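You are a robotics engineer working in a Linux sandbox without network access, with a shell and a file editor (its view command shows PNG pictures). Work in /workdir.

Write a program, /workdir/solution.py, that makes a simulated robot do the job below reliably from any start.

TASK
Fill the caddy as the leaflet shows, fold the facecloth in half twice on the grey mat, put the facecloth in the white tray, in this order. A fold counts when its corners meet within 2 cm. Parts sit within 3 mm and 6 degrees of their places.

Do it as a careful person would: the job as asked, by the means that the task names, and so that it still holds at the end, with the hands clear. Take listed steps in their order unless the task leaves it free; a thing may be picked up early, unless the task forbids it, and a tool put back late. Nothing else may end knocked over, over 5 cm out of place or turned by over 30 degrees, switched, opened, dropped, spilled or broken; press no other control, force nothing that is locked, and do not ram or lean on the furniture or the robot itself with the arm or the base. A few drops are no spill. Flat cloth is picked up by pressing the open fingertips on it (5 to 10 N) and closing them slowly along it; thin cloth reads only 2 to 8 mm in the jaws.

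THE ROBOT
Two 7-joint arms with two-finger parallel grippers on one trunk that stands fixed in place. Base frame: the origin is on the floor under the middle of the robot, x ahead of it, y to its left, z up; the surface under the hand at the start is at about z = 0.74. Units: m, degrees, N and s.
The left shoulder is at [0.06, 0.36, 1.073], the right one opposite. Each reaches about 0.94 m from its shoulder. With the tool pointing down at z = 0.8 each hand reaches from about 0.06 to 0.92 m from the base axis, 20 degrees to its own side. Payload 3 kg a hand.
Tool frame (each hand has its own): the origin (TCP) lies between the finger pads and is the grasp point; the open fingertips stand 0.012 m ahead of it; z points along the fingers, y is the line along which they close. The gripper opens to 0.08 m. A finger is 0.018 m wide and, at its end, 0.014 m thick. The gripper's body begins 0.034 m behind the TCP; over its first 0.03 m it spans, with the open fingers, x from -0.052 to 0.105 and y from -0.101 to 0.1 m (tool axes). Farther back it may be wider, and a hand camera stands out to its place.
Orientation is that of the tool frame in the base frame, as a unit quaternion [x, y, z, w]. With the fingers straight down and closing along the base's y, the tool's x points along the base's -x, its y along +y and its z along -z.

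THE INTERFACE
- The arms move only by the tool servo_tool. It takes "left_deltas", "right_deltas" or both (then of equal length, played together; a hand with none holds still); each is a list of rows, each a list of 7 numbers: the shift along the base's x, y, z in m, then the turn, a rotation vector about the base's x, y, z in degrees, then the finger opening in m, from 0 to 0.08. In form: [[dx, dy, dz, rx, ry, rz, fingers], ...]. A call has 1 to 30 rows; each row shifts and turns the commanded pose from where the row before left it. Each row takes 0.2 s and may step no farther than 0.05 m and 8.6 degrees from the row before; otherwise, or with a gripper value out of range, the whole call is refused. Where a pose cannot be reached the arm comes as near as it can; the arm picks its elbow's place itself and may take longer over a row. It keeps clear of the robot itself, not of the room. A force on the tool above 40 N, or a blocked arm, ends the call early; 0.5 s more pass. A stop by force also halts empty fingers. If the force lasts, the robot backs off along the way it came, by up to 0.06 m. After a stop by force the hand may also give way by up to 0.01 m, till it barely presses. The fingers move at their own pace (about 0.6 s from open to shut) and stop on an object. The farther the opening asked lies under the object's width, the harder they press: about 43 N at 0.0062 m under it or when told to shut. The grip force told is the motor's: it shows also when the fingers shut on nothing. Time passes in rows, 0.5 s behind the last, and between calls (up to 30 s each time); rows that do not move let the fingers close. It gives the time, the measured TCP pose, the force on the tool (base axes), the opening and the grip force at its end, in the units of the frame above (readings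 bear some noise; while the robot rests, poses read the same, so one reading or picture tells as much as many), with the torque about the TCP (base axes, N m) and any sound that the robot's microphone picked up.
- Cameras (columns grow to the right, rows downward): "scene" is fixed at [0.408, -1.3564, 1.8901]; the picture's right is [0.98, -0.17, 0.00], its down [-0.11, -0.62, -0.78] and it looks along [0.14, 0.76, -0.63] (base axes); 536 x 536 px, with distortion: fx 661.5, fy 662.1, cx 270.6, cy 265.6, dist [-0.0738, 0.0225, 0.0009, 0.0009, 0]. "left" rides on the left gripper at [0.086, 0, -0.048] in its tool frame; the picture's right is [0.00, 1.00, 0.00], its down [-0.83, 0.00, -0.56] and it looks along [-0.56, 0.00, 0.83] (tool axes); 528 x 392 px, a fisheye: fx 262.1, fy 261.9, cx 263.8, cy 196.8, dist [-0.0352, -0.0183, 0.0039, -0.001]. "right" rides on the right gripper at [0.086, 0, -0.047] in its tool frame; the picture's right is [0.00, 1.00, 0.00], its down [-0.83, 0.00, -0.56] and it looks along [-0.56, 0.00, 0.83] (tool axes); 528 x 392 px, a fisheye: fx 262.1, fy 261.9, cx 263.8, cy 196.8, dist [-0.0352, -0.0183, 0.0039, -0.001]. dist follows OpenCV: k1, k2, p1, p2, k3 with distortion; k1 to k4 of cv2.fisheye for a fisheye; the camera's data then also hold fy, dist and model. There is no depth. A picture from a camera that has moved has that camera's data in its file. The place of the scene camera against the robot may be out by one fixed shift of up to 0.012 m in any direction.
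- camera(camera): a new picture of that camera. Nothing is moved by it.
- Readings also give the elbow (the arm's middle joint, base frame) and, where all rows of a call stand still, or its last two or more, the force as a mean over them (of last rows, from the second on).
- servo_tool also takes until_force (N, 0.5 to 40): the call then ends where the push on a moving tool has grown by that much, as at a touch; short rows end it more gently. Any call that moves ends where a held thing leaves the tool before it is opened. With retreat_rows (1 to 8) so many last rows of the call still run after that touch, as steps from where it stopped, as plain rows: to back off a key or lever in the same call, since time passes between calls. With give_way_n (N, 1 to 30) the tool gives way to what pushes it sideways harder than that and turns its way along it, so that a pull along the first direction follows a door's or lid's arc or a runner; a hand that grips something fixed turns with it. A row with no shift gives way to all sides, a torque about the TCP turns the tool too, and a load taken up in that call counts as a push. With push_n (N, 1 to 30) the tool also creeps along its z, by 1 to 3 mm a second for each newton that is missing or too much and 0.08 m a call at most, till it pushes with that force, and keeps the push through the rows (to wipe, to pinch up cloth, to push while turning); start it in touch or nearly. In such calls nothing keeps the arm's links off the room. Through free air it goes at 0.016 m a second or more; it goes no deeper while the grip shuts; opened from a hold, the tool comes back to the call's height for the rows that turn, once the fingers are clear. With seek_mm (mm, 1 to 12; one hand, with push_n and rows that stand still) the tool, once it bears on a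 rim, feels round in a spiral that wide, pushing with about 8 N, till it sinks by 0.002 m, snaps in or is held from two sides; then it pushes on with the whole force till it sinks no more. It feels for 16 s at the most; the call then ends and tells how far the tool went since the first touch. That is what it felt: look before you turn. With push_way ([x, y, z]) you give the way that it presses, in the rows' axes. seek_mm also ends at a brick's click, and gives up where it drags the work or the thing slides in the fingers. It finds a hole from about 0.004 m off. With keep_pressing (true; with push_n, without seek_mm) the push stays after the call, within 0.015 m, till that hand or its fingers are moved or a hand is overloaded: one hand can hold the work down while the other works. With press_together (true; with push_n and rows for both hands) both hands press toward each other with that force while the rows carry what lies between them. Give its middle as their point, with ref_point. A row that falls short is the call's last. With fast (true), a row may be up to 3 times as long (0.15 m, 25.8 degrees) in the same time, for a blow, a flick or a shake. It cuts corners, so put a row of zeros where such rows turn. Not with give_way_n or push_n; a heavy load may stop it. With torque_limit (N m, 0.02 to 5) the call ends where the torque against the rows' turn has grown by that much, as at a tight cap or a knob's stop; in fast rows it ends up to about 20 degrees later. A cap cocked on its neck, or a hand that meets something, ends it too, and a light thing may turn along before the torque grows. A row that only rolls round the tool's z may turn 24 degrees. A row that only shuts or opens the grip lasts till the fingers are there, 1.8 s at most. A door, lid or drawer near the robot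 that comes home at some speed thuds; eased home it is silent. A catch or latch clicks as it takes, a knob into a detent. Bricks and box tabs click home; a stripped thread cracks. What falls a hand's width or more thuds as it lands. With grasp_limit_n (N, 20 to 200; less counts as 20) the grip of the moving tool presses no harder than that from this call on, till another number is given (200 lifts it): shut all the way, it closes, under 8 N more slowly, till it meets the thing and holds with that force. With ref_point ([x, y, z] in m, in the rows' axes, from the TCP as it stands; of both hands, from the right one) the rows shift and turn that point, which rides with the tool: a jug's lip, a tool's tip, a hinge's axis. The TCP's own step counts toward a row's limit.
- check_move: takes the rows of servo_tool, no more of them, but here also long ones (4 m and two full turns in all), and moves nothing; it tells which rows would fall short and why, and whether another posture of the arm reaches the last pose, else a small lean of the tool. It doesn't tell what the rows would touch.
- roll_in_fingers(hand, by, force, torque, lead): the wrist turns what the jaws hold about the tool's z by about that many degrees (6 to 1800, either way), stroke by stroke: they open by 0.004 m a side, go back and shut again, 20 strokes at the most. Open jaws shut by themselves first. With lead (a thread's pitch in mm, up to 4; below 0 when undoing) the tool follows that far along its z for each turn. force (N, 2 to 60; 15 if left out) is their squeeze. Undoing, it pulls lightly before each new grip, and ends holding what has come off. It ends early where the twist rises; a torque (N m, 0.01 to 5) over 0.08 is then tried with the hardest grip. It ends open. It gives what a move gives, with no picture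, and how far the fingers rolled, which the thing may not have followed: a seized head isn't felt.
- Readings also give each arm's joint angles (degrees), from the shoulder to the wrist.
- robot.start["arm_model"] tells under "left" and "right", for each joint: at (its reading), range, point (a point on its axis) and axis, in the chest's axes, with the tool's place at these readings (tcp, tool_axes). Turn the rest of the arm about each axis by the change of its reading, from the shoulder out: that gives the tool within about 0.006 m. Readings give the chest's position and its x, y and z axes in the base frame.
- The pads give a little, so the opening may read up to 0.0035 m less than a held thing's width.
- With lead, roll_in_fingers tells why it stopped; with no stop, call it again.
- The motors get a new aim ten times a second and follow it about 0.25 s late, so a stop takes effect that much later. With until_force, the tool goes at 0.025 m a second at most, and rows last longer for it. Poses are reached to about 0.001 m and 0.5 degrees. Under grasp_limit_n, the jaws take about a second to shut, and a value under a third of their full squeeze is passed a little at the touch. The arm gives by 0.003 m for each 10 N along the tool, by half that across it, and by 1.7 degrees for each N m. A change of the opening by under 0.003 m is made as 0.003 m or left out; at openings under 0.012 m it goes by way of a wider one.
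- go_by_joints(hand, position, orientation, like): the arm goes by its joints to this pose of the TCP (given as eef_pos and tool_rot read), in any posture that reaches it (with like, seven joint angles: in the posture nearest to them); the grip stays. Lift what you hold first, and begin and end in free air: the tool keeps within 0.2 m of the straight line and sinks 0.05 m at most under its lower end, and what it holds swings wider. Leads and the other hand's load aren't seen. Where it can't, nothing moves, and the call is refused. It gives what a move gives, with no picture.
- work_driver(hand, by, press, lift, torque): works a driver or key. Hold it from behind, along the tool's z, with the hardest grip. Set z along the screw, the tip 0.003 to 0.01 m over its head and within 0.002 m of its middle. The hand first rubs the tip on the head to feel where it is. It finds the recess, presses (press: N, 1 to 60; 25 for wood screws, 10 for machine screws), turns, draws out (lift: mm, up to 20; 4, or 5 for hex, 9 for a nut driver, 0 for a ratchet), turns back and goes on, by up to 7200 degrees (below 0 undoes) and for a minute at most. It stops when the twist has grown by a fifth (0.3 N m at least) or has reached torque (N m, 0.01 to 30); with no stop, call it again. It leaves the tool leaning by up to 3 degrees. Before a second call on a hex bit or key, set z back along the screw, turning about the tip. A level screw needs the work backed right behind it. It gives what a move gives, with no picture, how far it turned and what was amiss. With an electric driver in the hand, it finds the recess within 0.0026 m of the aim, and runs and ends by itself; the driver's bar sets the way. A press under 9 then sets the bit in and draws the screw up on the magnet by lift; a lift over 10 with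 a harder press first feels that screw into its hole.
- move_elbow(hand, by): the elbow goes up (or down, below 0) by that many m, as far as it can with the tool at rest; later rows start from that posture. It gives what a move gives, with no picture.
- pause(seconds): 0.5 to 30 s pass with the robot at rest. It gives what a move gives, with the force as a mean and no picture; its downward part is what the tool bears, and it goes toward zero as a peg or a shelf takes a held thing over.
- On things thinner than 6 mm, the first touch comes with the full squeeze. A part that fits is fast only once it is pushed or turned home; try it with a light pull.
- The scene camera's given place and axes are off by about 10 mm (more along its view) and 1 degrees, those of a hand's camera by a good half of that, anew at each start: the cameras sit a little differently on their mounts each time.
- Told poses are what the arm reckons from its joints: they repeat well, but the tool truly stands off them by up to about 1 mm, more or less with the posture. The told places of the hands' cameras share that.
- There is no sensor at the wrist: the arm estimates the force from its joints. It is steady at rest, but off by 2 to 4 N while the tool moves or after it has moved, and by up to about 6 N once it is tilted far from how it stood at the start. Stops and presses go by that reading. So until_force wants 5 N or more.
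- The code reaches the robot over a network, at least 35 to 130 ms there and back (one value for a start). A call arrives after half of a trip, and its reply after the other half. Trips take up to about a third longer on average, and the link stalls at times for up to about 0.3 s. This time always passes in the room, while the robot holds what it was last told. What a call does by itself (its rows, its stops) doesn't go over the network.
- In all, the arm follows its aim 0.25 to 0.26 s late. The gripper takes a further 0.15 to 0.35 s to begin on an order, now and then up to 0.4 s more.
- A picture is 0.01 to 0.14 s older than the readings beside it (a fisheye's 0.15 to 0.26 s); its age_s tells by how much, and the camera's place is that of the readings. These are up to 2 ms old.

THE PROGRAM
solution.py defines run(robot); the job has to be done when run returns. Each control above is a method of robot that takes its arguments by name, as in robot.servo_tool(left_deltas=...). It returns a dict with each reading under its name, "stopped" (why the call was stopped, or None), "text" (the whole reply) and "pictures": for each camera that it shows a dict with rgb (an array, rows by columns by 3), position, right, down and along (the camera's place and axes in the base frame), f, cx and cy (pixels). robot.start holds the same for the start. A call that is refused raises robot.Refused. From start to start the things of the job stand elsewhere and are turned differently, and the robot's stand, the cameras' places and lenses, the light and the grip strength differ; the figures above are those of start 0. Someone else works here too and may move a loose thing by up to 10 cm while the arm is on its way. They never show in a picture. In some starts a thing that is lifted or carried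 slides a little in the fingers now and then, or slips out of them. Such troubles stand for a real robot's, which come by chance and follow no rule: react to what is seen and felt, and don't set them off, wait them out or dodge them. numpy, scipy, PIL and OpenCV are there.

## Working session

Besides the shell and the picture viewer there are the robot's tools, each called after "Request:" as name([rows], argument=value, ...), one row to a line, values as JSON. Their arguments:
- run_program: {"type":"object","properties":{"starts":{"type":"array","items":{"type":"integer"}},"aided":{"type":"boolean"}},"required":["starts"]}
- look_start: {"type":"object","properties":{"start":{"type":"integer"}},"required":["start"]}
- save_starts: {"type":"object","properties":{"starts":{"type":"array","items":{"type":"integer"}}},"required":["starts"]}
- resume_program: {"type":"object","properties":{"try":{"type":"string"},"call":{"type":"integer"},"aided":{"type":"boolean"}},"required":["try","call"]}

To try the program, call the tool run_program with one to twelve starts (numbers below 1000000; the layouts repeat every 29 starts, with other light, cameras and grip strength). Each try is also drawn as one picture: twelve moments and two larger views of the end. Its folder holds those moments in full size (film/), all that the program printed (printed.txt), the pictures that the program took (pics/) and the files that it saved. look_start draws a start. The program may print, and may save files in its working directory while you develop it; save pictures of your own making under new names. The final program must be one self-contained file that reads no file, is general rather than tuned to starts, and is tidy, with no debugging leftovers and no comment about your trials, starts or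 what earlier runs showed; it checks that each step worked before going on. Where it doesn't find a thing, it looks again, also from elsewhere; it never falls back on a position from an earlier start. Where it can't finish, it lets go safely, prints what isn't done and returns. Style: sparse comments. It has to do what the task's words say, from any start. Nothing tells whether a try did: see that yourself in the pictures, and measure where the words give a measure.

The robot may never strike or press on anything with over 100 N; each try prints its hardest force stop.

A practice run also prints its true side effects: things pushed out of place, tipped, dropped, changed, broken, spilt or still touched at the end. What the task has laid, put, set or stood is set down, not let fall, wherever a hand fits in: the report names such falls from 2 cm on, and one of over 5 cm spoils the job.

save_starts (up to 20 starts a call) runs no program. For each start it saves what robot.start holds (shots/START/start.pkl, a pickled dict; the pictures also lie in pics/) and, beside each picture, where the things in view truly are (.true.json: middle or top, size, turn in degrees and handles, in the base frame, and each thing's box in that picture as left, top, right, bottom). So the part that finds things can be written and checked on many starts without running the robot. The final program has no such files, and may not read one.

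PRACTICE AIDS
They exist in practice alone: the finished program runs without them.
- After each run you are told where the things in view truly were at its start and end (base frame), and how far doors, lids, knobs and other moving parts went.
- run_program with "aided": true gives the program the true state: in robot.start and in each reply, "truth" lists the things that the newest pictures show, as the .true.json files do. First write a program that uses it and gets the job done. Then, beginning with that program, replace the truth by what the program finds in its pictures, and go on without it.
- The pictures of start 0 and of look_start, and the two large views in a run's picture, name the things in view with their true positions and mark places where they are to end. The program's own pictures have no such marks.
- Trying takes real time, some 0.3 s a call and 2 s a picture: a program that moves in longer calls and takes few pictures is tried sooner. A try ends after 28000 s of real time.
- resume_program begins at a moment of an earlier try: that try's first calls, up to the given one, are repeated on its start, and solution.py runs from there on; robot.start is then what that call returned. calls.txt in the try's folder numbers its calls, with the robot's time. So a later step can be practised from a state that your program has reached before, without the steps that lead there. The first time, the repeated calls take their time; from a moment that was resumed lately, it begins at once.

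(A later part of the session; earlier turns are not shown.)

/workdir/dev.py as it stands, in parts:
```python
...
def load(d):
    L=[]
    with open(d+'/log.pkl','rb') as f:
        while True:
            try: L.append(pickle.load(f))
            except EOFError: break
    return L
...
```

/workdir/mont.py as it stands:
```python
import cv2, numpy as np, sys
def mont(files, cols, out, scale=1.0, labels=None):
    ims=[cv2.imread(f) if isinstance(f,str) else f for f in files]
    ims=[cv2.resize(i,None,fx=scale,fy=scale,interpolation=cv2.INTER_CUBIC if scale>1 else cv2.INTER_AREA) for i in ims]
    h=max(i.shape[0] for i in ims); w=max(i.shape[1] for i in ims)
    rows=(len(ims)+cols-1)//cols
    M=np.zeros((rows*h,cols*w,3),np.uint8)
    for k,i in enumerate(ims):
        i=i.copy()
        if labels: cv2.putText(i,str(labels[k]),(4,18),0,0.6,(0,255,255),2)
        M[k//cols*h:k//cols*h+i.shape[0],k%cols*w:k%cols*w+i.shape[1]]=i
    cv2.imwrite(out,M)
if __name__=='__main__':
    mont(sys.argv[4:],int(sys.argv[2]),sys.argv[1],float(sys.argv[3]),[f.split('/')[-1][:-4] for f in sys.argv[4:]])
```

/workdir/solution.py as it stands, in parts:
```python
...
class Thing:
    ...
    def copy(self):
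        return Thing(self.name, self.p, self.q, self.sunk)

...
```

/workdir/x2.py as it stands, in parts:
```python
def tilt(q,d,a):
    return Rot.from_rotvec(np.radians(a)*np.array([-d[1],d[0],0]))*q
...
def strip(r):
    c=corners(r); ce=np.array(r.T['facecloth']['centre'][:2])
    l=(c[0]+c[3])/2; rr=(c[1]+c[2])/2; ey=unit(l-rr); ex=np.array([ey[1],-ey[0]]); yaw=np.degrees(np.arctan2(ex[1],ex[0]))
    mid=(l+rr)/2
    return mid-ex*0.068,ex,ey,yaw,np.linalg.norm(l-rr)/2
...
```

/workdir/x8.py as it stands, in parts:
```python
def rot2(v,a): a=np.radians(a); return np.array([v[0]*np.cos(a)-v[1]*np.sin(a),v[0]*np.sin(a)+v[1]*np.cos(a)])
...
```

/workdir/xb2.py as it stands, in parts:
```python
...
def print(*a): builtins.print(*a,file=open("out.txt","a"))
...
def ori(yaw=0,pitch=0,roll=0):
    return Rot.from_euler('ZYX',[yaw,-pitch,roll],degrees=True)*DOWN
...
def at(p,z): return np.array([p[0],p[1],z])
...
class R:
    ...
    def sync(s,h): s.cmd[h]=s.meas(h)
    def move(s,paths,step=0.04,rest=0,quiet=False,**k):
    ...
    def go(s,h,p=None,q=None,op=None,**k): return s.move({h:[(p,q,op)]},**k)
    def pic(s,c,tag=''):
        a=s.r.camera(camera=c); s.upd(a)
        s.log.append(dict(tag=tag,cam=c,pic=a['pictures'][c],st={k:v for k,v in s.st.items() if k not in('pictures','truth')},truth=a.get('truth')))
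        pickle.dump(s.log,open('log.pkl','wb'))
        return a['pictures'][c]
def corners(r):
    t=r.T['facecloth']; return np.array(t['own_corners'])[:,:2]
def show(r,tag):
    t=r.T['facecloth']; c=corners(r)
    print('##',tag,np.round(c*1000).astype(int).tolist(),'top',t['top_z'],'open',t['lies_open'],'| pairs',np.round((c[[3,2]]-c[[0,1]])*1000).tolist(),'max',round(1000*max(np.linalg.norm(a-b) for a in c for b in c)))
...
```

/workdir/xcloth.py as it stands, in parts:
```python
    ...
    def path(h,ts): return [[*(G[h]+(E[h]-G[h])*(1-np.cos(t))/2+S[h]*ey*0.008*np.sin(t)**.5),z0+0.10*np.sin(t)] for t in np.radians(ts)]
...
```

```bash
cd /workdir; grep -n "def tilt\|def strip\|def lay" -A12 x*.py | head -80; ls runs | tr '\n' ' '; grep -h "##" runs/03[0-9]_*/out.txt | cut -c1-170 | head -60
```

```text
x2.py:1:def tilt(q,d,a):
x2.py-2-    return Rot.from_rotvec(np.radians(a)*np.array([-d[1],d[0],0]))*q
x2.py:3:def lay(r,END,Q,d,L,tl,zend,k=1.15,tag='',extra=0.0):
x2.py-4-    hs=list(END); ss=np.linspace(L+0.025,zend-0.752,9)
x2.py-5-    def way(h,s,e=extra): return at(END[h]-d*((s-ss[-1])*k+e),0.752+s),tilt(Q[h],d,tl*np.clip((L-s)/(L-ss[-1]),0,1)),0
x2.py-6-    if r.move({h:[way(h,ss[0])] for h in hs},step=0.015,rest=3): return
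x2.py-7-    if tag: r.pic(hs[-1],tag+'hang')
x2.py-8-    if r.move({h:[way(h,s) for s in ss[1:]]+[way(h,ss[-1],0)] for h in hs},step=0.012,rest=2): return
x2.py-9-    if tag: r.pic(hs[-1],tag+'down')
x2.py-10-    r.move({h:[(None,None,0.035)] for h in hs},rest=2)
x2.py-11-    r.move({h:[(r.cmd[h][0]+at(d*0.02,0.06),None,None)] for h in hs},step=0.015)
x2.py-12-def fold1m(r,w=0.055,ins=0.018,tl=15,bias={'left':0.003,'right':0.006}):
x2.py-13-    far,near,ex,ey,yaw=quad(r); m=np.array(r.T['grey mat']['top'][:2])
x2.py-14-    P={h:(far[h]+near[h])/2-SIDE[h]*ey*ins+ex*bias[h] for h in HANDS}
x2.py-15-    r.move({h:[(at(P[h],0.9),ori(yaw+90*SIDE[h]),w)] for h in P})
--
x2.py:20:def strip(r):
x2.py-21-    c=corners(r); ce=np.array(r.T['facecloth']['centre'][:2])
x2.py-22-    l=(c[0]+c[3])/2; rr=(c[1]+c[2])/2; ey=unit(l-rr); ex=np.array([ey[1],-ey[0]]); yaw=np.degrees(np.arctan2(ex[1],ex[0]))
x2.py-23-    mid=(l+rr)/2
x2.py-24-    return mid-ex*0.068,ex,ey,yaw,np.linalg.norm(l-rr)/2
x2.py-25-def fold2m(r,w,dx,dy,extra,tl=15,f=9):
x2.py-26-    m=np.array(r.T['grey mat']['top'][:2]); ce,ex,ey,yaw,half=strip(r); h='right'
x2.py-27-    P={h:ce+ex*dx+ey*dy}
x2.py-28-    pinch(r,P,{h:ori(yaw)},w,{h:[0,0]},f=f,z=0.770)
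x2.py-29-    r.pic(h,'2pinched')
x2.py-30-    if r.move({h:[(at(P[h],0.92),None,0)]},step=0.012): return
x2.py-31-    lay(r,{h:m+[-0.03+dx,-0.09]},{h:ori(0)},np.array([0,-1.]),0.16-w/2,tl,0.778,tag='2',extra=extra)
x2.py-32-def fold2e(r,w,dx,short,ins=0.008,H=0.10):
--
x4.py:3:def lay3(r,END,Q,d,L,pre,zend,k=1.15,tag='',fin=15):
x4.py-4-    hs=list(END); ss=np.linspace(L+0.03,zend-0.752,10)
x4.py-5-    def way(h,s):
x4.py-6-        a=np.sign(pre[h])*min(abs(pre[h]),amax(0.752+s)); t=np.clip((0.06-s)/(0.06-ss[-1]),0,1)
x4.py-7-        return at(END[h]-d*((s-ss[-1])*k),0.752+s),tilt(Q[h],d,a*(1-t)+fin*t),0
x4.py-8-    if r.move({h:[way(h,ss[0])] for h in hs},step=0.015,rest=3): return
x4.py-9-    if tag: r.pic(hs[-1],tag+'hang')
x4.py-10-    if r.move({h:[way(h,s) for s in ss[1:]] for h in hs},step=0.012,rest=2): return
x4.py-11-    if tag: r.pic(hs[-1],tag+'down')
x4.py-12-    r.move({h:[(None,None,0.035)] for h in hs},rest=2)
x4.py-13-    r.move({h:[(r.cmd[h][0]+at(d*0.02,0.06),None,None)] for h in hs},step=0.015)
x4.py-14-def fold1p(r,pre,bias=(0.003,0.006),w=0.055,ins=0.018):
x4.py-15-    far,near,ex,ey,yaw=quad(r); m=np.array(r.T['grey mat']['top'][:2])
--
xkey.py:2:def layout(r):
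xkey.py-3-    c=np.array(r.T['manicure caddy']['centre'][:2])*1000
xkey.py-4-    return KEY[min(KEY,key=lambda k:np.linalg.norm(c-k))]
003_start0 004_start0 005_start1 006_start22 007_start22 008_start15 009_start22 010_start22 010_start25 011_start0 011_start2 011_start21 011_start22 011_start25 012_start2 012_start22 012_start25 013_start0 013_start2 013_start20 013_start22 013_start25 013_start7 014_start20 014_start22 014_start5 014_start7 015_start0 015_start1 015_start2 015_start22 015_start25 016_start0 016_start1 016_start2 016_start24 016_start25 017_start0 017_start1 017_start2 017_start24 018_start0 018_start1 018_start2 018_start24 019_start0 019_start1 019_start2 019_start22 019_start24 019_start25 020_start25 021_start25 022_start0 022_start1 022_start2 022_start22 022_start24 022_start25 023_start0 023_start1 023_start2 023_start22 023_start24 023_start25 024_start0 024_start1 024_start2 024_start22 024_start24 024_start25 025_start0 025_start1 025_start2 025_start22 025_start24 025_start25 026_start0 026_start1 026_start2 026_start22 026_start24 026_start25 027_start0 027_start1 027_start24 027_start25 028_start0 028_start1 028_start22 028_start24 029_start25 030_start0 030_start1 030_start2 030_start22 030_start24 030_start25 031_start0 031_start1 031_start2 031_start22 031_start24 031_start25 032_start24 033_start0 034_start0 035_start0 036_start0 036_start12 036_start16 036_start19 036_start24 036_start25 037_start25 038_start25 039_start25 040_start31 040_start32 040_start34 040_start35 040_start36 040_start37 040_start38 040_start40 040_start45 040_start49 040_start54 040_start56 041_start0 041_start4 042_start1 042_start10 042_start11 042_start2 042_start3 042_start8 043_start13 043_start14 043_start17 043_start18 044_start0 044_start1 044_start10 044_start3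 044_start4 044_start8 045_start3 046_start3 047_start3 048_start3 049_start3 050_start3 051_start1 051_start10 051_start20 051_start6 051_start7 051_start9 ## top1 [[719, 74], [718, -228], [731, -232], [726, 69]] top 0.772 open 0.54 | pairs [[7.0, -5.0], [13.0, -4.0]] max 306
## top2 [[716, -225], [718, -222], [732, -226], [723, -241]] top 0.79 open 0.28 | pairs [[7.0, -16.0], [14.0, -4.0]] max 20
## top1 [[720, 73], [718, -228], [730, -232], [725, 69]] top 0.76 open 0.55 | pairs [[5.0, -4.0], [12.0, -4.0]] max 305
## top2 [[720, 73], [718, -228], [730, -232], [726, 68]] top 0.76 open 0.55 | pairs [[6.0, -5.0], [12.0, -4.0]] max 305
## top1 [[719, 124], [717, -178], [731, -182], [727, 118]] top 0.759 open 0.55 | pairs [[8.0, -6.0], [14.0, -4.0]] max 306
## top2 [[719, 129], [719, -170], [733, -174], [729, 125]] top 0.759 open 0.55 | pairs [[10.0, -4.0], [14.0, -4.0]] max 303
## top1 [[720, 75], [722, -227], [732, -231], [727, 69]] top 0.766 open 0.53 | pairs [[7.0, -6.0], [10.0, -4.0]] max 306
## top2 [[719, 74], [722, -226], [732, -230], [725, 69]] top 0.766 open 0.53 | pairs [[6.0, -5.0], [10.0, -4.0]] max 304
## top1 [[723, 24], [720, -277], [732, -281], [725, 20]] top 0.759 open 0.54 | pairs [[2.0, -4.0], [12.0, -4.0]] max 305
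## top2 [[722, -264], [723, -269], [734, -273], [725, -283]] top 0.779 open 0.28 | pairs [[3.0, -19.0], [11.0, -4.0]] max 19
## top1 [[724, 23], [720, -278], [731, -282], [726, 19]] top 0.766 open 0.54 | pairs [[2.0, -4.0], [11.0, -4.0]] max 305
## top2 [[721, -276], [721, -271], [732, -274], [724, -294]] top 0.778 open 0.29 | pairs [[3.0, -18.0], [11.0, -3.0]] max 23
## top1 [[722, 85], [723, -216], [732, -220], [726, 81]] top 0.759 open 0.53 | pairs [[4.0, -4.0], [9.0, -4.0]] max 305
## top2 [[712, -224], [724, -208], [734, -212], [697, -265]] top 0.778 open 0.29 | pairs [[-15.0, -41.0], [10.0, -4.0]] max 65
## top2p [[724, -213], [726, -204], [734, -211], [698, -264]] top 0.778 open 0.3 | pairs [[-26.0, -51.0], [8.0, -7.0]] max 66
## top1 [[720, 83], [719, -218], [732, -222], [726, 79]] top 0.76 open 0.55 | pairs [[6.0, -4.0], [13.0, -4.0]] max 305
## top1b [[721, 82], [719, -218], [732, -222], [725, 79]] top 0.76 open 0.55 | pairs [[4.0, -3.0], [13.0, -4.0]] max 304
## top1b [[721, 82], [719, -218], [732, -222], [726, 79]] top 0.76 open 0.55 | pairs [[5.0, -3.0], [13.0, -4.0]] max 304
## top1b [[721, 82], [719, -218], [732, -222], [726, 79]] top 0.76 open 0.55 | pairs [[5.0, -3.0], [13.0, -4.0]] max 304
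## top2 [[721, 82], [719, -218], [732, -222], [726, 79]] top 0.76 open 0.55 | pairs [[5.0, -3.0], [13.0, -4.0]] max 304
## top2p [[721, 82], [719, -218], [732, -222], [726, 79]] top 0.759 open 0.55 | pairs [[5.0, -3.0], [13.0, -4.0]] max 304
## top1 [[718, 133], [717, -169], [731, -172], [726, 129]] top 0.76 open 0.55 | pairs [[8.0, -4.0], [14.0, -3.0]] max 305
## top1b [[718, 133], [717, -169], [731, -172], [726, 129]] top 0.76 open 0.55 | pairs [[8.0, -4.0], [14.0, -3.0]] max 305
## top1b [[718, 133], [717, -169], [731, -172], [726, 129]] top 0.76 open 0.55 | pairs [[8.0, -4.0], [14.0, -3.0]] max 305
## top1b [[718, 133], [717, -169], [731, -172], [726, 129]] top 0.76 open 0.55 | pairs [[8.0, -4.0], [14.0, -3.0]] max 305
## top2 [[718, 133], [717, -169], [731, -172], [726, 129]] top 0.76 open 0.55 | pairs [[8.0, -4.0], [14.0, -3.0]] max 305
## top2p [[718, 133], [718, -168], [732, -171], [726, 129]] top 0.76 open 0.55 | pairs [[8.0, -4.0], [14.0, -3.0]] max 304
## top1 [[722, 83], [721, -218], [732, -222], [726, 79]] top 0.76 open 0.54 | pairs [[4.0, -4.0], [11.0, -4.0]] max 305
## top1b [[724, 81], [721, -218], [732, -222], [726, 75]] top 0.76 open 0.55 | pairs [[2.0, -6.0], [11.0, -4.0]] max 303
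## top1b [[725, 80], [721, -218], [732, -222], [727, 73]] top 0.76 open 0.55 | pairs [[2.0, -7.0], [11.0, -4.0]] max 302
## top1b [[729, 77], [721, -218], [732, -222], [728, 71]] top 0.76 open 0.53 | pairs [[-1.0, -6.0], [11.0, -4.0]] max 299
## top2 [[729, 77], [721, -218], [732, -222], [728, 71]] top 0.76 open 0.53 | pairs [[-1.0, -6.0], [11.0, -4.0]] max 299
## top2p [[729, 77], [721, -218], [732, -222], [728, 71]] top 0.76 open 0.53 | pairs [[-1.0, -6.0], [11.0, -4.0]] max 299
## top1 [[723, 34], [720, -267], [731, -272], [726, 29]] top 0.759 open 0.55 | pairs [[3.0, -5.0], [11.0, -5.0]] max 306
## top2 [[729, -244], [723, -259], [734, -263], [733, -260]] top 0.777 open 0.3 | pairs [[4.0, -16.0], [11.0, -4.0]] max 20
## top2p [[732, -242], [723, -259], [734, -263], [734, -259]] top 0.776 open 0.29 | pairs [[2.0, -17.0], [11.0, -4.0]] max 21
## top1 [[723, 34], [722, -267], [729, -270], [726, 30]] top 0.764 open 0.53 | pairs [[3.0, -4.0], [7.0, -3.0]] max 304
## top2 [[718, -256], [722, -262], [729, -265], [717, -295]] top 0.783 open 0.29 | pairs [[-1.0, -39.0], [7.0, -3.0]] max 39
## top2p [[719, -256], [722, -261], [729, -264], [717, -295]] top 0.781 open 0.29 | pairs [[-2.0, -39.0], [7.0, -3.0]] max 39
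## top2t [[717, -225], [719, -221], [732, -225], [721, -237]] top 0.79 open 0.28 | pairs [[4.0, -12.0], [13.0, -4.0]] max 16
## top1 [[721, 83], [722, -217], [732, -221], [727, 79]] top 0.769 open 0.55 | pairs [[6.0, -4.0], [10.0, -4.0]] max 304
## top2 [[727, -195], [717, -231], [727, -235], [728, -221]] top 0.785 open 0.29 | pairs [[1.0, -26.0], [10.0, -4.0]] max 40
## top1 [[720, 85], [721, -216], [732, -220], [727, 81]] top 0.76 open 0.55 | pairs [[7.0, -4.0], [11.0, -4.0]] max 305
## top2 [[727, -193], [720, -208], [731, -212], [730, -215]] top 0.78 open 0.29 | pairs [[3.0, -22.0], [11.0, -4.0]] max 22
## top1 [[718, 85], [717, -217], [733, -221], [726, 80]] top 0.76 open 0.55 | pairs [[8.0, -5.0], [16.0, -4.0]] max 306
## top2 [[718, 85], [717, -217], [733, -221], [726, 80]] top 0.76 open 0.55 | pairs [[8.0, -5.0], [16.0, -4.0]] max 306
## top1 [[723, -17], [721, -318], [732, -321], [725, -20]] top 0.759 open 0.55 | pairs [[2.0, -3.0], [11.0, -3.0]] max 304
## top2 [[727, -296], [725, -311], [736, -314], [730, -314]] top 0.785 open 0.28 | pairs [[3.0, -18.0], [11.0, -3.0]] max 20
## top1 [[723, 34], [719, -267], [731, -272], [726, 29]] top 0.76 open 0.55 | pairs [[3.0, -5.0], [12.0, -5.0]] max 306
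## top2 [[726, -243], [721, -261], [734, -265], [731, -265]] top 0.778 open 0.29 | pairs [[5.0, -22.0], [13.0, -4.0]] max 23
## top1 [[718, 34], [719, -268], [731, -272], [727, 29]] top 0.759 open 0.54 | pairs [[9.0, -5.0], [12.0, -4.0]] max 306
## top2 [[727, -249], [720, -269], [731, -272], [728, -268]] top 0.784 open 0.3 | pairs [[1.0, -19.0], [11.0, -3.0]] max 23
## top1t [[719, 44], [720, -257], [731, -260], [725, 40]] top 0.759 open 0.54 | pairs [[6.0, -4.0], [11.0, -3.0]] max 304
## top1t [[721, 43], [717, -256], [727, -260], [728, 38]] top 0.759 open 0.54 | pairs [[7.0, -5.0], [10.0, -4.0]] max 303
## top1t [[722, 41], [718, -251], [694, -269], [747, -8]] top 0.775 open 0.53 | pairs [[25.0, -49.0], [-24.0, -18.0]] max 311
## top1t [[722, 41], [716, -256], [702, -263], [739, -72]] top 0.773 open 0.51 | pairs [[17.0, -113.0], [-14.0, -7.0]] max 305
## top1t [[731, 29], [707, -272], [715, -277], [737, 23]] top 0.759 open 0.55 | pairs [[6.0, -6.0], [8.0, -5.0]] max 306
```

```bash
cd /workdir; ls -lt x*.py | head -20; cat xo.py | head -30; echo; cat x9.py | head -40; grep -h "VAR\|##" runs/03[2-6]_*/out.txt | cut -c1-150 | head -70
```

```text
-rw-r--r-- 1 agent agent 1150 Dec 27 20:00 xs0.py
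-rw-r--r-- 1 agent agent  817 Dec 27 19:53 xs.py
-rw-r--r-- 1 agent agent 1140 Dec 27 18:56 xo.py
-rw-r--r-- 1 agent agent  581 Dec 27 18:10 x9.py
-rw-r--r-- 1 agent agent  214 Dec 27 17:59 x5.py
-rw-r--r-- 1 agent agent 9134 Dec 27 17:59 x8.py
-rw-r--r-- 1 agent agent 6193 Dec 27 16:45 x7.py
-rw-r--r-- 1 agent agent  843 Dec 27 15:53 x6.py
-rw-r--r-- 1 agent agent 2455 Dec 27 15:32 x4.py
-rw-r--r-- 1 agent agent  589 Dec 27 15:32 xkey.py
-rw-r--r-- 1 agent agent 1594 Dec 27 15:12 x3.py
-rw-r--r-- 1 agent agent 6122 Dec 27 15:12 xb2.py
-rw-r--r-- 1 agent agent 3361 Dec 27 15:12 x2.py
-rw-r--r-- 1 agent agent  390 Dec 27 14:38 x1.py
-rw-r--r-- 1 agent agent 3724 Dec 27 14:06 xcloth.py
-rw-r--r-- 1 agent agent 2165 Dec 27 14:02 xbase.py


def run(robot):
    b = Bench(Arms(robot))
    b.survey_right()
    T = {t['name']: t for t in robot.camera(camera='scene')['truth']} if 0 else {}
    def orbit(hand, thing, z, yaws):
        for yaw in yaws:
            b.view_from(hand, at(thing.p, z), yaw)
    orbit('right', b.things['lid'], 0.81, (-90, 0, 90, 170))
    for d in ((-0.05, 0), (-0.05, 0.08), (-0.05, -0.08)):
        thing = b.tray
        b.view_from('right', at(b.tray.p[:2] + d, 0.9), -d[1] * 800)
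    b.park('right')
    try: b.survey_left()
    except Trouble: pass
    names = dict(bottle='hand mist bottle', jar='cotton pad jar', block='buffer block', tub='hand balm tub', bowl='finger bowl', dropper='cuticle oil dropper', brush='scrubbing brush')
    T = {t['name']: t for l in _LOG for t in l['truth']}
    for n, full in names.items():
        thing = b.things[n]
        thing.p = at(T[full]['centre'], TABLE)
        orbit('left', thing, 0.845, (-170, -80, 10, 100) if len(n) % 2 else (100, 10, -80, -170))
    for u in (-0.07, 0, 0.07):
        thing = Thing('caddy', b.caddy.world(np.array([u, 0, 0])))
        orbit('left', thing, 0.845, (-90, 0, 90))

def run(robot):
    r=R(robot); c=np.array(r.T['manicure caddy']['centre'][:2]); m=np.array(r.T['grey mat']['top'][:2])
    for (pl,yl),(pr,yr) in [(([0.58,0.34,1.02],0),([0.60,-0.22,1.02],0)),(([0.68,0.24,1.0],65),([0.68,-0.33,0.98],65)),((at(c+[-0.03,-0.01],0.89),65),(at(m+[-0.05,-0.1],0.90),0)),((at(c+[-0.03,0],0.89),0),(at(m+[-0.05,-0.12],0.92),-35)),((at(c+[-0.03,0.01],0.89),-65),([0.68,-0.2,0.98],-65)),(([0.68,0.50,1.0],-65),([0.62,-0.1,1.0],-65))]:
        r.move({'left':[(pl,ori(yl),0.08)],'right':[(pr,ori(yr),0.08)]},rest=2); r.pic('left','sv'); r.pic('right','sv')
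VAR ('corner', 0.055, 13, 0.75)
VAR3 trayyaw 0
VAR ('far', 0.05, 13, 0.75, -80)
## top2t [[717, -225], [719, -221], [732, -225], [721, -237]] top 0.79 open 0.28 | pairs [[4.0, -12.0], [13.0, -4.0]] max 16
VAR3 trayyaw 0
VAR ('corner', 0.055, 13, 0.751)
VAR3 trayyaw 0
VAR corner 0.04 0.011 15 {'out': 0.028}
VAR right 0.036 0.011 15 {'out': 0.024}
VAR far 0.036 0.011 15 {'out': 0.022}
VAR corner 0.032 0.009 12 {'out': 0.028, 'press': 0.005}
VAR ((7, 0.032, 0.004, 0.04), 0.028, 1) (0.02, 0.036, 1)
## top1 [[721, 83], [722, -217], [732, -221], [727, 79]] top 0.769 open 0.55 | pairs [[6.0, -4.0], [10.0, -4.0]] max 304
## top2 [[727, -195], [717, -231], [727, -235], [728, -221]] top 0.785 open 0.29 | pairs [[1.0, -26.0], [10.0, -4.0]] max 40
VAR3 trayyaw 0
VAR ((7, 0.032, 0.004, 0.02), 0.028, 1) (0.035, 0.036, 1)
## top1 [[720, 85], [721, -216], [732, -220], [727, 81]] top 0.76 open 0.55 | pairs [[7.0, -4.0], [11.0, -4.0]] max 305
## top2 [[727, -193], [720, -208], [731, -212], [730, -215]] top 0.78 open 0.29 | pairs [[3.0, -22.0], [11.0, -4.0]] max 22
VAR3 trayyaw 96
VAR ((7, 0.032, 0.004, 0.04), 0.024, 0) (0.02, 0.036, 0)
## top1 [[718, 85], [717, -217], [733, -221], [726, 80]] top 0.76 open 0.55 | pairs [[8.0, -5.0], [16.0, -4.0]] max 306
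## top2 [[718, 85], [717, -217], [733, -221], [726, 80]] top 0.76 open 0.55 | pairs [[8.0, -5.0], [16.0, -4.0]] max 306
VAR3 trayyaw 108
VAR ((7, 0.028, 0.004, 0.05), 0.024, 1) (0.035, 0.036, 0)
## top1 [[723, -17], [721, -318], [732, -321], [725, -20]] top 0.759 open 0.55 | pairs [[2.0, -3.0], [11.0, -3.0]] max 304
## top2 [[727, -296], [725, -311], [736, -314], [730, -314]] top 0.785 open 0.28 | pairs [[3.0, -18.0], [11.0, -3.0]] max 20
VAR3 trayyaw 79
VAR ((7, 0.028, 0.004, 0.03), 0.02, 0) (0.02, 0.032, 1)
## top1 [[723, 34], [719, -267], [731, -272], [726, 29]] top 0.76 open 0.55 | pairs [[3.0, -5.0], [12.0, -5.0]] max 306
## top2 [[726, -243], [721, -261], [734, -265], [731, -265]] top 0.778 open 0.29 | pairs [[5.0, -22.0], [13.0, -4.0]] max 23
VAR3 trayyaw 0
VAR ((7, 0.036, 0.004, 0.03), 0.032, 1) (0.05, 0.036, 1)
## top1 [[718, 34], [719, -268], [731, -272], [727, 29]] top 0.759 open 0.54 | pairs [[9.0, -5.0], [12.0, -4.0]] max 306
## top2 [[727, -249], [720, -269], [731, -272], [728, -268]] top 0.784 open 0.3 | pairs [[1.0, -19.0], [11.0, -3.0]] max 23
VAR3 trayyaw 14
```

```bash
cd /workdir; cat > x10.py <<'EOF'

def watch(r,p,yaw=-90):
    r.move({'left':[(at(r.cmd['left'][0],0.95),None,None),(at(p,0.95),ori(yaw),0.08),(p,None,None)]},rest=1)
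def scoopc(r,E,o,s,D,bmax,out,press,yaw,h='right',see=None):
    w=min(s+out,0.08)
    def way(op,dz):
        g=max(op,0.016); b=min(np.arcsin(min(D/(g+0.014),1)),np.radians(bmax)); sn,cs=np.sin(b),np.cos(b)
        return at(E+o*(-s+g/2*cs+0.012*sn),0.7405+D-g/2*sn+0.012*cs+dz),tilt(ori(yaw),o,np.degrees(b)),op
    r.move({h:[way(w,0.09),way(w,0.035)]}); r.move({h:[way(w,-press)]},step=0.006,rest=2)
    if see: r.pic(h,'3touch'); r.pic(see,'3touch')
    r.cmd[h]=way(w,-press)[:2]; ops=list(np.arange(w-0.004,0.019,-0.004))+[0]
    r.move({h:[(None,None,ops[0])]+[(*way(g,-press)[:2],n) for g,n in zip(ops,ops[1:]+[0])]},rest=3); r.go(h,op=0); r.sync(h)
    if see: r.pic(h,'3pinched'); r.pic(see,'3pinched')
    return way,w
def carry4(r,s,D,bmax,out,press,dx=0.0,k=1.1,see='scene',dz=0.004,turn=0):
    h='right'; c=corners(r); ce=np.array(r.T['facecloth']['centre'][:2]); t=r.T['white tray']; tc=np.array(t['centre'][:2]); o=np.array([0,1.])
    print('VAR',s,D,bmax,out,press,dx,k,dz)
    E=np.array([c[1][0]-0.066+dx,c[1][1]+0.153]); ce=np.array([c[1][0]-0.064,c[1][1]+0.072])
    way,w=scoopc(r,E,o,s,D,bmax,out,press,0,see=see); G=r.cmd[h][0].copy(); L=0.153-s; a=bmax; show(r,'pinched')
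    if r.move({h:[(at(G[:2]-o*L*u*0.9,G[2]+L*u),tilt(ori(0),o,a*(1-u)),0) for u in (.25,.5,.75,1)]+[(at(G[:2]-o*L*0.9,G[2]+L+0.06),None,0)]},step=0.014,rest=2): return
    r.pic(h,'3hang'); r.pic(see,'3hang'); ty=(t['yaw']+45)%90-45+turn
    END=tc+rot2(G[:2]-ce,ty); d=rot2(o,ty); Q=ori(ty); ze=G[2]+press+0.004+dz
    if r.move({h:[(at(END-d*L*k,ze+L+0.05),Q,0)]},step=0.02,rest=3): return
    if r.move({h:[(at(END-d*L*k*u,ze+L*u),tilt(Q,d,a*(1-u)),0) for u in (1,.75,.5,.25,0)]},step=0.012,rest=2): return
    r.pic(h,'3down'); r.pic(see,'3down'); show(r,'down'); r.go(h,op=0.05,rest=3); r.go(h,r.cmd[h][0]+at(d*0.01,0.07),step=0.012)
    r.go(h,at(tc-[0.06,0],0.93),ori(0),op=0.08,rest=2); r.pic(h,'top3'); show(r,'top3')
EOF
cat > x5.py <<'EOF'

def run(robot):
    r=R(robot); r.pic('right','start'); show(r,'start'); c=corners(r)
    watch(r,at(c[1]+[-0.24,0.16],0.80),180-270)
    carry4(r,0.05,0.02,15,0.014,0.006,see='left')
EOF
sed -i 's/180-270/90/' x5.py
cat xb2.py x2.py x7.py x8.py x10.py x5.py > solution.py; python3 -m py_compile solution.py; tail -5 runs/030_start0/calls.txt; sed -n 20,32p runs/030_start0/calls.txt | cut -c1-150
```

```text
24 48.5 s servo_tool
25 48.6 s camera
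26 50.3 s servo_tool
27 52.5 s servo_tool
28 52.5 s camera
20 42.7 s servo_tool
21 42.8 s camera
22 46.2 s servo_tool
23 46.3 s camera
24 48.5 s servo_tool
25 48.6 s camera
26 50.3 s servo_tool
27 52.5 s servo_tool
28 52.5 s camera
```

```bash
cd /workdir; cat > x5.py <<'EOF'

def run(robot):
    r=R(robot); r.pic('right','start'); show(r,'start'); c=corners(r)
    carry4(r,0.05,0.02,15,0.014,0.006)
EOF
cat xb2.py x2.py x7.py x8.py x10.py x5.py > solution.py; python3 -m py_compile solution.py
```

```text
(no output)
```

Request:
resume_program(try="030_start0", call=28, aided=true)

```text
start 0: the program ran to its end; ended at 82 s after 20 calls; force stops 0; side effects: none; picture: runs/052_start0/film.png
truly, at the start (base frame, m): manicure caddy middle [0.792, 0.342, 0.752], turned 83.0 degrees; hand mist bottle middle [0.736, 0.498, 0.783], turned 88.0 degrees; cotton pad jar middle [0.603, 0.276, 0.765], turned -163.0 degrees; buffer block middle [0.83, 0.144, 0.782], turned -1.0 degrees; hand balm tub middle [0.605, 0.152, 0.766], turned -49.0 degrees; finger bowl middle [0.561, 0.355, 0.757], turned -81.0 degrees; cuticle oil dropper middle [0.676, 0.507, 0.775], turned 61.0 degrees; scrubbing brush middle [0.7, 0.133, 0.752], turned 173.0 degrees; wooden jar lid middle [0.529, -0.31, 0.753], turned 125.0 degrees; facecloth middle [0.693, -0.086, 0.743], its own corners [[0.53, 0.054, 0.743], [0.563, -0.246, 0.743], [0.845, -0.221, 0.743], [0.813, 0.078, 0.744]], 100% lying open; grey mat top [0.695, -0.06, 0.74], turned -90.0 degrees; tray top [0.736, -0.393, 0.744], turned -90.0 degrees; white tray middle [0.736, -0.393, 0.755], turned -90.0 degrees
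truly, at the end (base frame, m): manicure caddy middle [0.792, 0.342, 0.752], turned 83.0 degrees; hand mist bottle middle [0.736, 0.498, 0.783], turned 88.0 degrees; cotton pad jar middle [0.603, 0.276, 0.765], turned -163.0 degrees; buffer block middle [0.83, 0.144, 0.782], turned -1.0 degrees; hand balm tub middle [0.605, 0.152, 0.766], turned -49.0 degrees; finger bowl middle [0.561, 0.355, 0.757], turned -81.0 degrees; cuticle oil dropper middle [0.676, 0.507, 0.775], turned 61.0 degrees; scrubbing brush middle [0.7, 0.133, 0.752], turned 173.0 degrees; wooden jar lid middle [0.529, -0.31, 0.753], turned 125.0 degrees; facecloth middle [0.739, -0.396, 0.758], its own corners [[0.804, -0.466, 0.766], [0.804, -0.444, 0.747], [0.812, -0.463, 0.747], [0.795, -0.484, 0.747]], 27% lying open; grey mat top [0.695, -0.06, 0.74], turned -90.0 degrees; tray top [0.736, -0.393, 0.744], turned -90.0 degrees; white tray middle [0.736, -0.393, 0.755], turned -90.0 degrees
```

```bash
cd /workdir; cat runs/052_start0/out.txt | cut -c1-200; cat > vw.py <<'EOF'
# vw.py RUNDIR tags... : montage of old-style logs
import sys,pickle,cv2,numpy as np
from mont import mont
L=pickle.load(open(sys.argv[1]+'/log.pkl','rb')); ims=[];lb=[]
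for l in L:
    if l['tag'] in sys.argv[2:]:
        im=l['pic']['rgb'][...,::-1].astype(np.uint8)
        if l['cam']=='scene': im=cv2.resize(im[230:400,230:460],None,fx=2.2,fy=2.2,interpolation=cv2.INTER_CUBIC)
        else: im=cv2.rotate(im,cv2.ROTATE_180)
        ims.append(np.ascontiguousarray(im)); lb.append(l['tag'])
mont(ims,3,'v/m.png',0.8,lb)
EOF
python3 vw.py runs/052_start0 start 3touch 3pinched 3hang 3down top3
```

```text
## start [[716, -225], [718, -222], [732, -226], [723, -241]] top 0.79 open 0.28 | pairs [[7.0, -16.0], [14.0, -4.0]] max 20
VAR 0.05 0.02 15 0.014 0.006 0.0 1.1 0.004
54.5  r [ 0.652 -0.085  0.799] e[ 0.4  0.3 -0.3] F[-2.6, 0.6, 0.1] op0.0641 g0.1 
56.9  r [ 0.652 -0.085  0.758] e[ 1.  -0.1  5.6] F[-6.1, -1.8, 15.1] op0.0634 g0.0 
60.9  r [ 0.652 -0.108  0.764] e[2.2 0.7 3. ] F[0.2, 1.8, 8.7] op0.0086 g42.8 
61.7  r [ 0.652 -0.108  0.764] e[2.3 0.7 3. ] F[0.2, 1.9, 8.8] op0.0086 g42.5 
## pinched [[717, -224], [719, -221], [733, -225], [723, -241]] top 0.79 open 0.25 | pairs [[6.0, -17.0], [14.0, -4.0]] max 20
66.4  r [ 0.654 -0.2    0.93 ] e[-1.7  0.1 -4.2] F[-2.7, 0.9, 0.7] op0.0083 g42.9 
70.7  r [ 0.736 -0.464  0.934] e[-0.   0.2  0.4] F[-1.4, 1.4, 0.2] op0.0083 g43.0 
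75.9  r [ 0.736 -0.35   0.781] e[0.2 0.6 1.2] F[-2.4, 1.4, -0.2] op0.0083 g42.9 
## down [[803, -466], [804, -444], [812, -463], [794, -484]] top 0.794 open 0.25 | pairs [[-9.0, -18.0], [8.0, -19.0]] max 41
78.1  r [ 0.736 -0.35   0.781] e[0.1 0.9 1. ] F[-2.6, 0.7, 2.0] op0.05 g0.1 
79.9  r [ 0.736 -0.34   0.851] e[-0.3  0.9  1. ] F[-3.3, 1.2, 1.0] op0.05 g0.0 
81.5  r [ 0.676 -0.393  0.93 ] e[0.1 1.  1.4] F[-1.9, 0.7, 1.2] op0.0799 g0.1 
## top3 [[804, -466], [804, -444], [812, -463], [795, -484]] top 0.784 open 0.27 | pairs [[-9.0, -18.0], [8.0, -19.0]] max 41
```

View /workdir/v/m.png

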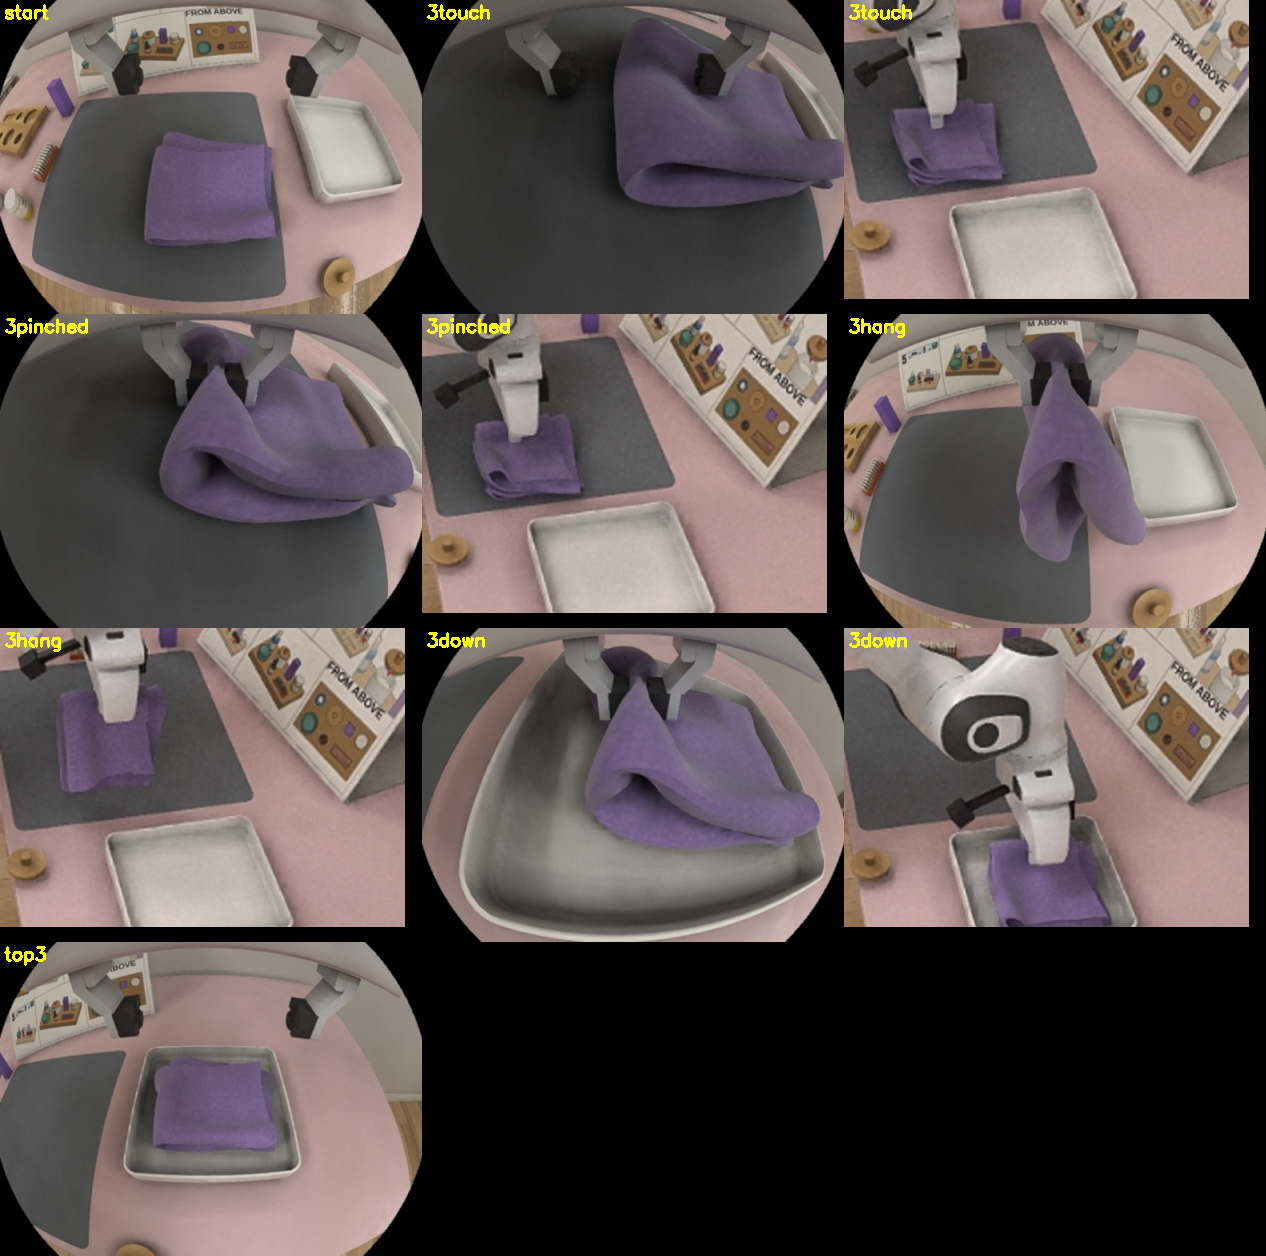

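```bash
cd /workdir; for d in runs/02[2-9]_* runs/03[0-1]_*; do if grep -q "VAR3" $d/out.txt; then echo "== $d $(grep 'VAR ' $d/out.txt | head -2| tr '\n' ' ')"; grep "##" $d/out.txt | tail -2 | cut -c1-140; awk '/## top2/{f=1;n=0} f' $d/out.txt | grep -o "op0\.0[0-2][0-9]* g4" | head -1; grep VAR3 $d/out.txt; python3 - $d <<'EOF'
import sys,pickle,numpy as np
L=pickle.load(open(sys.argv[1]+'/log.pkl','rb'))
for l in L:
    if l['tag']=='top3':
        for t in l['truth']:
            if t['name']=='facecloth': c=np.array(t['own_corners'])[:,:2]; print('  end',np.round((c-c[1])*1000).tolist(),round(1000*max(np.linalg.norm(a-b) for a in c for b in c)))
EOF
fi; done 2>&1 | head -150
```

```text
== runs/031_start0 VAR ((8, 0.04, 0.004, 0.01), 0.028) 
## top2 [[712, -224], [724, -208], [734, -212], [697, -265]] top 0.778 open 0.29 | pairs [[-15.0, -41.0], [10.0, -4.0]] max 65
## top2p [[724, -213], [726, -204], [734, -211], [698, -264]] top 0.778 open 0.3 | pairs [[-26.0, -51.0], [8.0, -7.0]] max 66
op0.0155 g4
VAR3 trayyaw 0 lean 0
  end [[14.0, -15.0], [0.0, 0.0], [21.0, -12.0], [-10.0, -52.0]] 53
== runs/031_start1 VAR ((8, 0.04, 0.004, 0.01), 0.036) 
## top2 [[721, 82], [719, -218], [732, -222], [726, 79]] top 0.76 open 0.55 | pairs [[5.0, -3.0], [13.0, -4.0]] max 304
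## top2p [[721, 82], [719, -218], [732, -222], [726, 79]] top 0.759 open 0.55 | pairs [[5.0, -3.0], [13.0, -4.0]] max 304
VAR3 trayyaw 0 lean 0
  end [[8.0, 41.0], [0.0, 0.0], [14.0, -20.0], [12.0, 28.0]] 61
== runs/031_start2 VAR ((8, 0.04, 0.004, 0.035), 0.028) 
## top2 [[718, 133], [717, -169], [731, -172], [726, 129]] top 0.76 open 0.55 | pairs [[8.0, -4.0], [14.0, -3.0]] max 305
## top2p [[718, 133], [718, -168], [732, -171], [726, 129]] top 0.76 open 0.55 | pairs [[8.0, -4.0], [14.0, -3.0]] max 304
VAR3 trayyaw 2 lean 0
  end [[-11.0, 45.0], [0.0, 0.0], [18.0, -19.0], [4.0, 28.0]] 70
== runs/031_start22 VAR ((8, 0.04, 0.004, 0.035), 0.036) 
## top2 [[729, 77], [721, -218], [732, -222], [728, 71]] top 0.76 open 0.53 | pairs [[-1.0, -6.0], [11.0, -4.0]] max 299
## top2p [[729, 77], [721, -218], [732, -222], [728, 71]] top 0.76 open 0.53 | pairs [[-1.0, -6.0], [11.0, -4.0]] max 299
VAR3 trayyaw -37 lean 0
  end [[26.0, 39.0], [0.0, 0.0], [1.0, -26.0], [4.0, 57.0]] 83
== runs/031_start24 VAR ((8, 0.04, 0.004, 0.02), 0.044) 
## top2 [[729, -244], [723, -259], [734, -263], [733, -260]] top 0.777 open 0.3 | pairs [[4.0, -16.0], [11.0, -4.0]] max 20
## top2p [[732, -242], [723, -259], [734, -263], [734, -259]] top 0.776 open 0.29 | pairs [[2.0, -17.0], [11.0, -4.0]] max 21
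VAR3 trayyaw 0 lean 0
  end [[11.0, -14.0], [0.0, 0.0], [10.0, -18.0], [11.0, -35.0]] 37
== runs/031_start25 VAR ((8, 0.04, 0.004, -0.01), 0.028) 
## top2 [[718, -256], [722, -262], [729, -265], [717, -295]] top 0.783 open 0.29 | pairs [[-1.0, -39.0], [7.0, -3.0]] max 39
## top2p [[719, -256], [722, -261], [729, -264], [717, -295]] top 0.781 open 0.29 | pairs [[-2.0, -39.0], [7.0, -3.0]] max 39
VAR3 trayyaw 13 lean 0
  end [[-6.0, 5.0], [0.0, 0.0], [8.0, -3.0], [2.0, -24.0]] 30
```

```bash
cd /workdir; for d in runs/02[2-9]_*; do python3 - $d <<'EOF'
import sys,pickle,numpy as np,os
d=sys.argv[1]
if os.path.exists(d+'/log.pkl'):
  L=pickle.load(open(d+'/log.pkl','rb')); o=''
  for l in L:
    if l['tag'] in('top2','top3','top2p'):
        for t in l['truth']:
            if t['name']=='facecloth': c=np.array(t['own_corners'])[:,:2]; o+=f" {l['tag']} {np.round((c-c[1])*1000).astype(int)[[0,2,3]].tolist()} {round(1000*max(np.linalg.norm(a-b) for a in c for b in c))}"
    if l['tag'] in('3hang',): o+=f" op{l['st']['right_opening']}"
  if 'top3' in o: print(d[5:],[x.strip()[:50] for x in open(d+'/out.txt') if x.startswith('VAR')],o)
EOF
done; python3 vw.py runs/031_start24 top2p 3hang top3
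```

```text
(no output)
```

```bash
cd /workdir; for d in runs/0[0-3]*; do python3 - $d <<'EOF'
import sys,pickle,numpy as np,os
d=sys.argv[1]
if os.path.exists(d+'/log.pkl'):
  L=pickle.load(open(d+'/log.pkl','rb')); o=''
  for l in L:
    if l['tag'][:4] in('top2','top3') and l.get('truth'):
        for t in l['truth']:
            if t['name']=='facecloth' and 'own_corners' in t: c=np.array(t['own_corners'])[:,:2]; o+=f" {l['tag']} {np.round((c-c[1])*1000).astype(int)[[0,2,3]].tolist()} {round(1000*max(np.linalg.norm(a-b) for a in c for b in c))}"
    if l['tag'] in('3hang',) and l['cam']=='right': o+=f" op{l['st']['right_opening']}"
  if 'top3' in o: print(d[5:],[x.strip()[:50] for x in open(d+'/out.txt') if x.startswith('VAR')][:2],o)
EOF
done | cut -c1-330
```

```text
015_start0 ["VAR ('m', (0.06, -0.03, 0.01, 0.03), 0)"]  top2 [[30, 10], [12, 5], [36, 8]] 37 op0.018 top3 [[36, 15], [23, -11], [36, 13]] 39
015_start1 ["VAR ('e', (0.045, 0.01, 0.02), 0)"]  top2 [[3, -19], [12, -5], [1, -39]] 39 op0.0188 top3 [[5, -11], [13, 1], [2, -30]] 33
015_start2 ["VAR ('m', (0.05, 0, 0.012, 0.05), 90)"]  top2 [[2, -9], [27, -23], [0, -17]] 35 op0.0148 top3 [[20, -4], [17, -16], [21, -15]] 26
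015_start22 ["VAR ('m', (0.06, 0.03, 0.01, 0.03), 0)"]  top2 [[10, -11], [22, -23], [-9, -6]] 35 op0.0173 top3 [[3, -16], [-9, -38], [0, -11]] 39
015_start25 ["VAR ('e', (0.05, 0.025, 0.02), 90)"]  top2 [[-6, -28], [5, -4], [-8, -44]] 45 op0.0174 top3 [[12, -22], [7, -4], [7, -42]] 43
016_start0 ['VAR ((0.002, 0.014), (0.05, 0.0, 0.004, 20), ((0.0']  top2 [[-99, 226], [-28, -20], [-15, 10]] 256 op0.0122 top3 [[-96, 26], [-14, -46], [7, -90]] 155
016_start1 ['VAR ((0, 0.016), (0.055, 0.02, 0.004, 0), ((0.012,']  top2 [[-26, 99], [-31, -22], [-24, 84]] 121 op0.0144 top3 [[76, 97], [39, -32], [76, 51]] 134
016_start2 ['VAR ((-0.003, 0.019), (0.055, 0.035, 0.01, 20), ((']  top2 [[-23, 121], [-31, -24], [-21, 91]] 145 op0.0081 top3 [[23, -90], [-31, -23], [15, -118]] 119
016_start24 ['VAR ((0.0, 0.016), (0.05, 0.02, 0.01, 20), ((0, 0)']  top2 [[-1, -12], [-29, -22], [-11, -20]] 36 op0.0166 top3 [[1, -14], [-29, -21], [-10, -23]] 36
016_start25 ['VAR ((-0.005, 0.021), (0.05, 0.02, 0.01, 0), ((0, ']  top2 [[-24, 112], [-31, -24], [-19, 76]] 136 op0.0172 top3 [[-37, 31], [-102, -27], [-26, -53]] 106
031_start0 ['VAR ((8, 0.04, 0.004, 0.01), 0.028)', 'VAR3 trayyaw 0 lean 0']  top2 [[-12, -16], [10, -4], [-27, -57]] 65 top2p [[-2, -9], [8, -7], [-28, -60]] 66 op0.0148 top3 [[14, -15], [21, -12], [-10, -52]] 53
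031_start1 ['VAR ((8, 0.04, 0.004, 0.01), 0.036)', 'VAR3 trayyaw 0 lean 0']  top2 [[2, 300], [13, -4], [7, 297]] 304 top2p [[2, 300], [13, -4], [7, 297]] 304 op0.0081 top3 [[8, 41], [14, -20], [12, 28]] 61
031_start2 ['VAR ((8, 0.04, 0.004, 0.035), 0.028)', 'VAR3 trayyaw 2 lean 0']  top2 [[1, 302], [14, -3], [9, 298]] 305 top2p [[0, 301], [14, -3], [8, 297]] 304 op0.0081 top3 [[-11, 45], [18, -19], [4, 28]] 70
031_start22 ['VAR ((8, 0.04, 0.004, 0.035), 0.036)', 'VAR3 trayyaw -37 lean 0']  top2 [[8, 295], [11, -4], [7, 289]] 299 top2p [[8, 295], [11, -4], [7, 289]] 299 op0.0086 top3 [[26, 39], [1, -26], [4, 57]] 83
031_start24 ['VAR ((8, 0.04, 0.004, 0.02), 0.044)', 'VAR3 trayyaw 0 lean 0']  top2 [[6, 15], [11, -4], [10, -1]] 20 top2p [[9, 17], [11, -4], [11, 0]] 21 op0.0143 top3 [[11, -14], [10, -18], [11, -35]] 37
031_start25 ['VAR ((8, 0.04, 0.004, -0.01), 0.028)', 'VAR3 trayyaw 13 lean 0']  top2 [[-4, 6], [7, -3], [-5, -33]] 39 top2p [[-3, 5], [7, -3], [-5, -34]] 39 op0.0178 top3 [[-6, 5], [8, -3], [2, -24]] 30
032_start24 ["VAR ('corner', 0.055, 13, 0.75)", 'VAR3 trayyaw 0']  top2 [[-1, 5], [11, -4], [2, -14]] 19 op0.0 top3 [[-1, 6], [11, -4], [-1, -8]] 16
033_start0 ["VAR ('far', 0.05, 13, 0.75, -80)", 'VAR3 trayyaw 0']  top2 [[-2, -3], [14, -4], [5, -19]] 20 top2s [[-2, -3], [14, -4], [4, -18]] 18 top2s [[-3, -3], [13, -3], [3, -16]] 16 top2s [[-2, -4], [13, -4], [2, -16]] 16 top2t [[-2, -4], [13, -4], [2, -16]] 16 op0.0104 top3 [[-12, -11], [8, -6], [-7, -22]] 23
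034_start0 ["VAR ('corner', 0.055, 13, 0.751)", 'VAR3 trayyaw 0']  top2 [[-2, -3], [14, -4], [5, -19]] 20 op0.0072 top3 [[-10, -47], [0, -47], [-8, -63]] 64
036_start0 ['VAR ((7, 0.032, 0.004, 0.04), 0.028, 1) (0.02, 0.0', 'VAR3 trayyaw 0']  top2 [[10, 36], [10, -4], [11, 10]] 40 op0.0065 top3 [[-152, 158], [14, -8], [20, 5]] 235
036_start12 ['VAR ((7, 0.032, 0.004, 0.02), 0.028, 1) (0.035, 0.', 'VAR3 trayyaw 96']  top2 [[7, 15], [11, -4], [10, -7]] 22 op0.0108 top3 [[52, 7], [58, 8], [66, 16]] 68
036_start16 ['VAR ((7, 0.032, 0.004, 0.04), 0.024, 0) (0.02, 0.0', 'VAR3 trayyaw 108']  top2 [[1, 302], [16, -4], [9, 297]] 306 op0.0045 top3 [[-227, -180], [6, -1], [-219, -137]] 294
036_start19 ['VAR ((7, 0.028, 0.004, 0.05), 0.024, 1) (0.035, 0.', 'VAR3 trayyaw 79']  top2 [[2, 15], [11, -3], [5, -3]] 20 op0.0075 top3 [[45, -6], [57, 4], [58, -1]] 58
036_start24 ['VAR ((7, 0.028, 0.004, 0.03), 0.02, 0) (0.02, 0.03', 'VAR3 trayyaw 0']  top2 [[5, 18], [13, -4], [10, -4]] 23 op0.0068 top3 [[36, -29], [39, -48], [36, -47]] 62
036_start25 ['VAR ((7, 0.036, 0.004, 0.03), 0.032, 1) (0.05, 0.0', 'VAR3 trayyaw 14']  top2 [[7, 20], [11, -3], [8, 1]] 23 op0.01 top3 [[35, -23], [45, -40], [43, -39]] 60
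```

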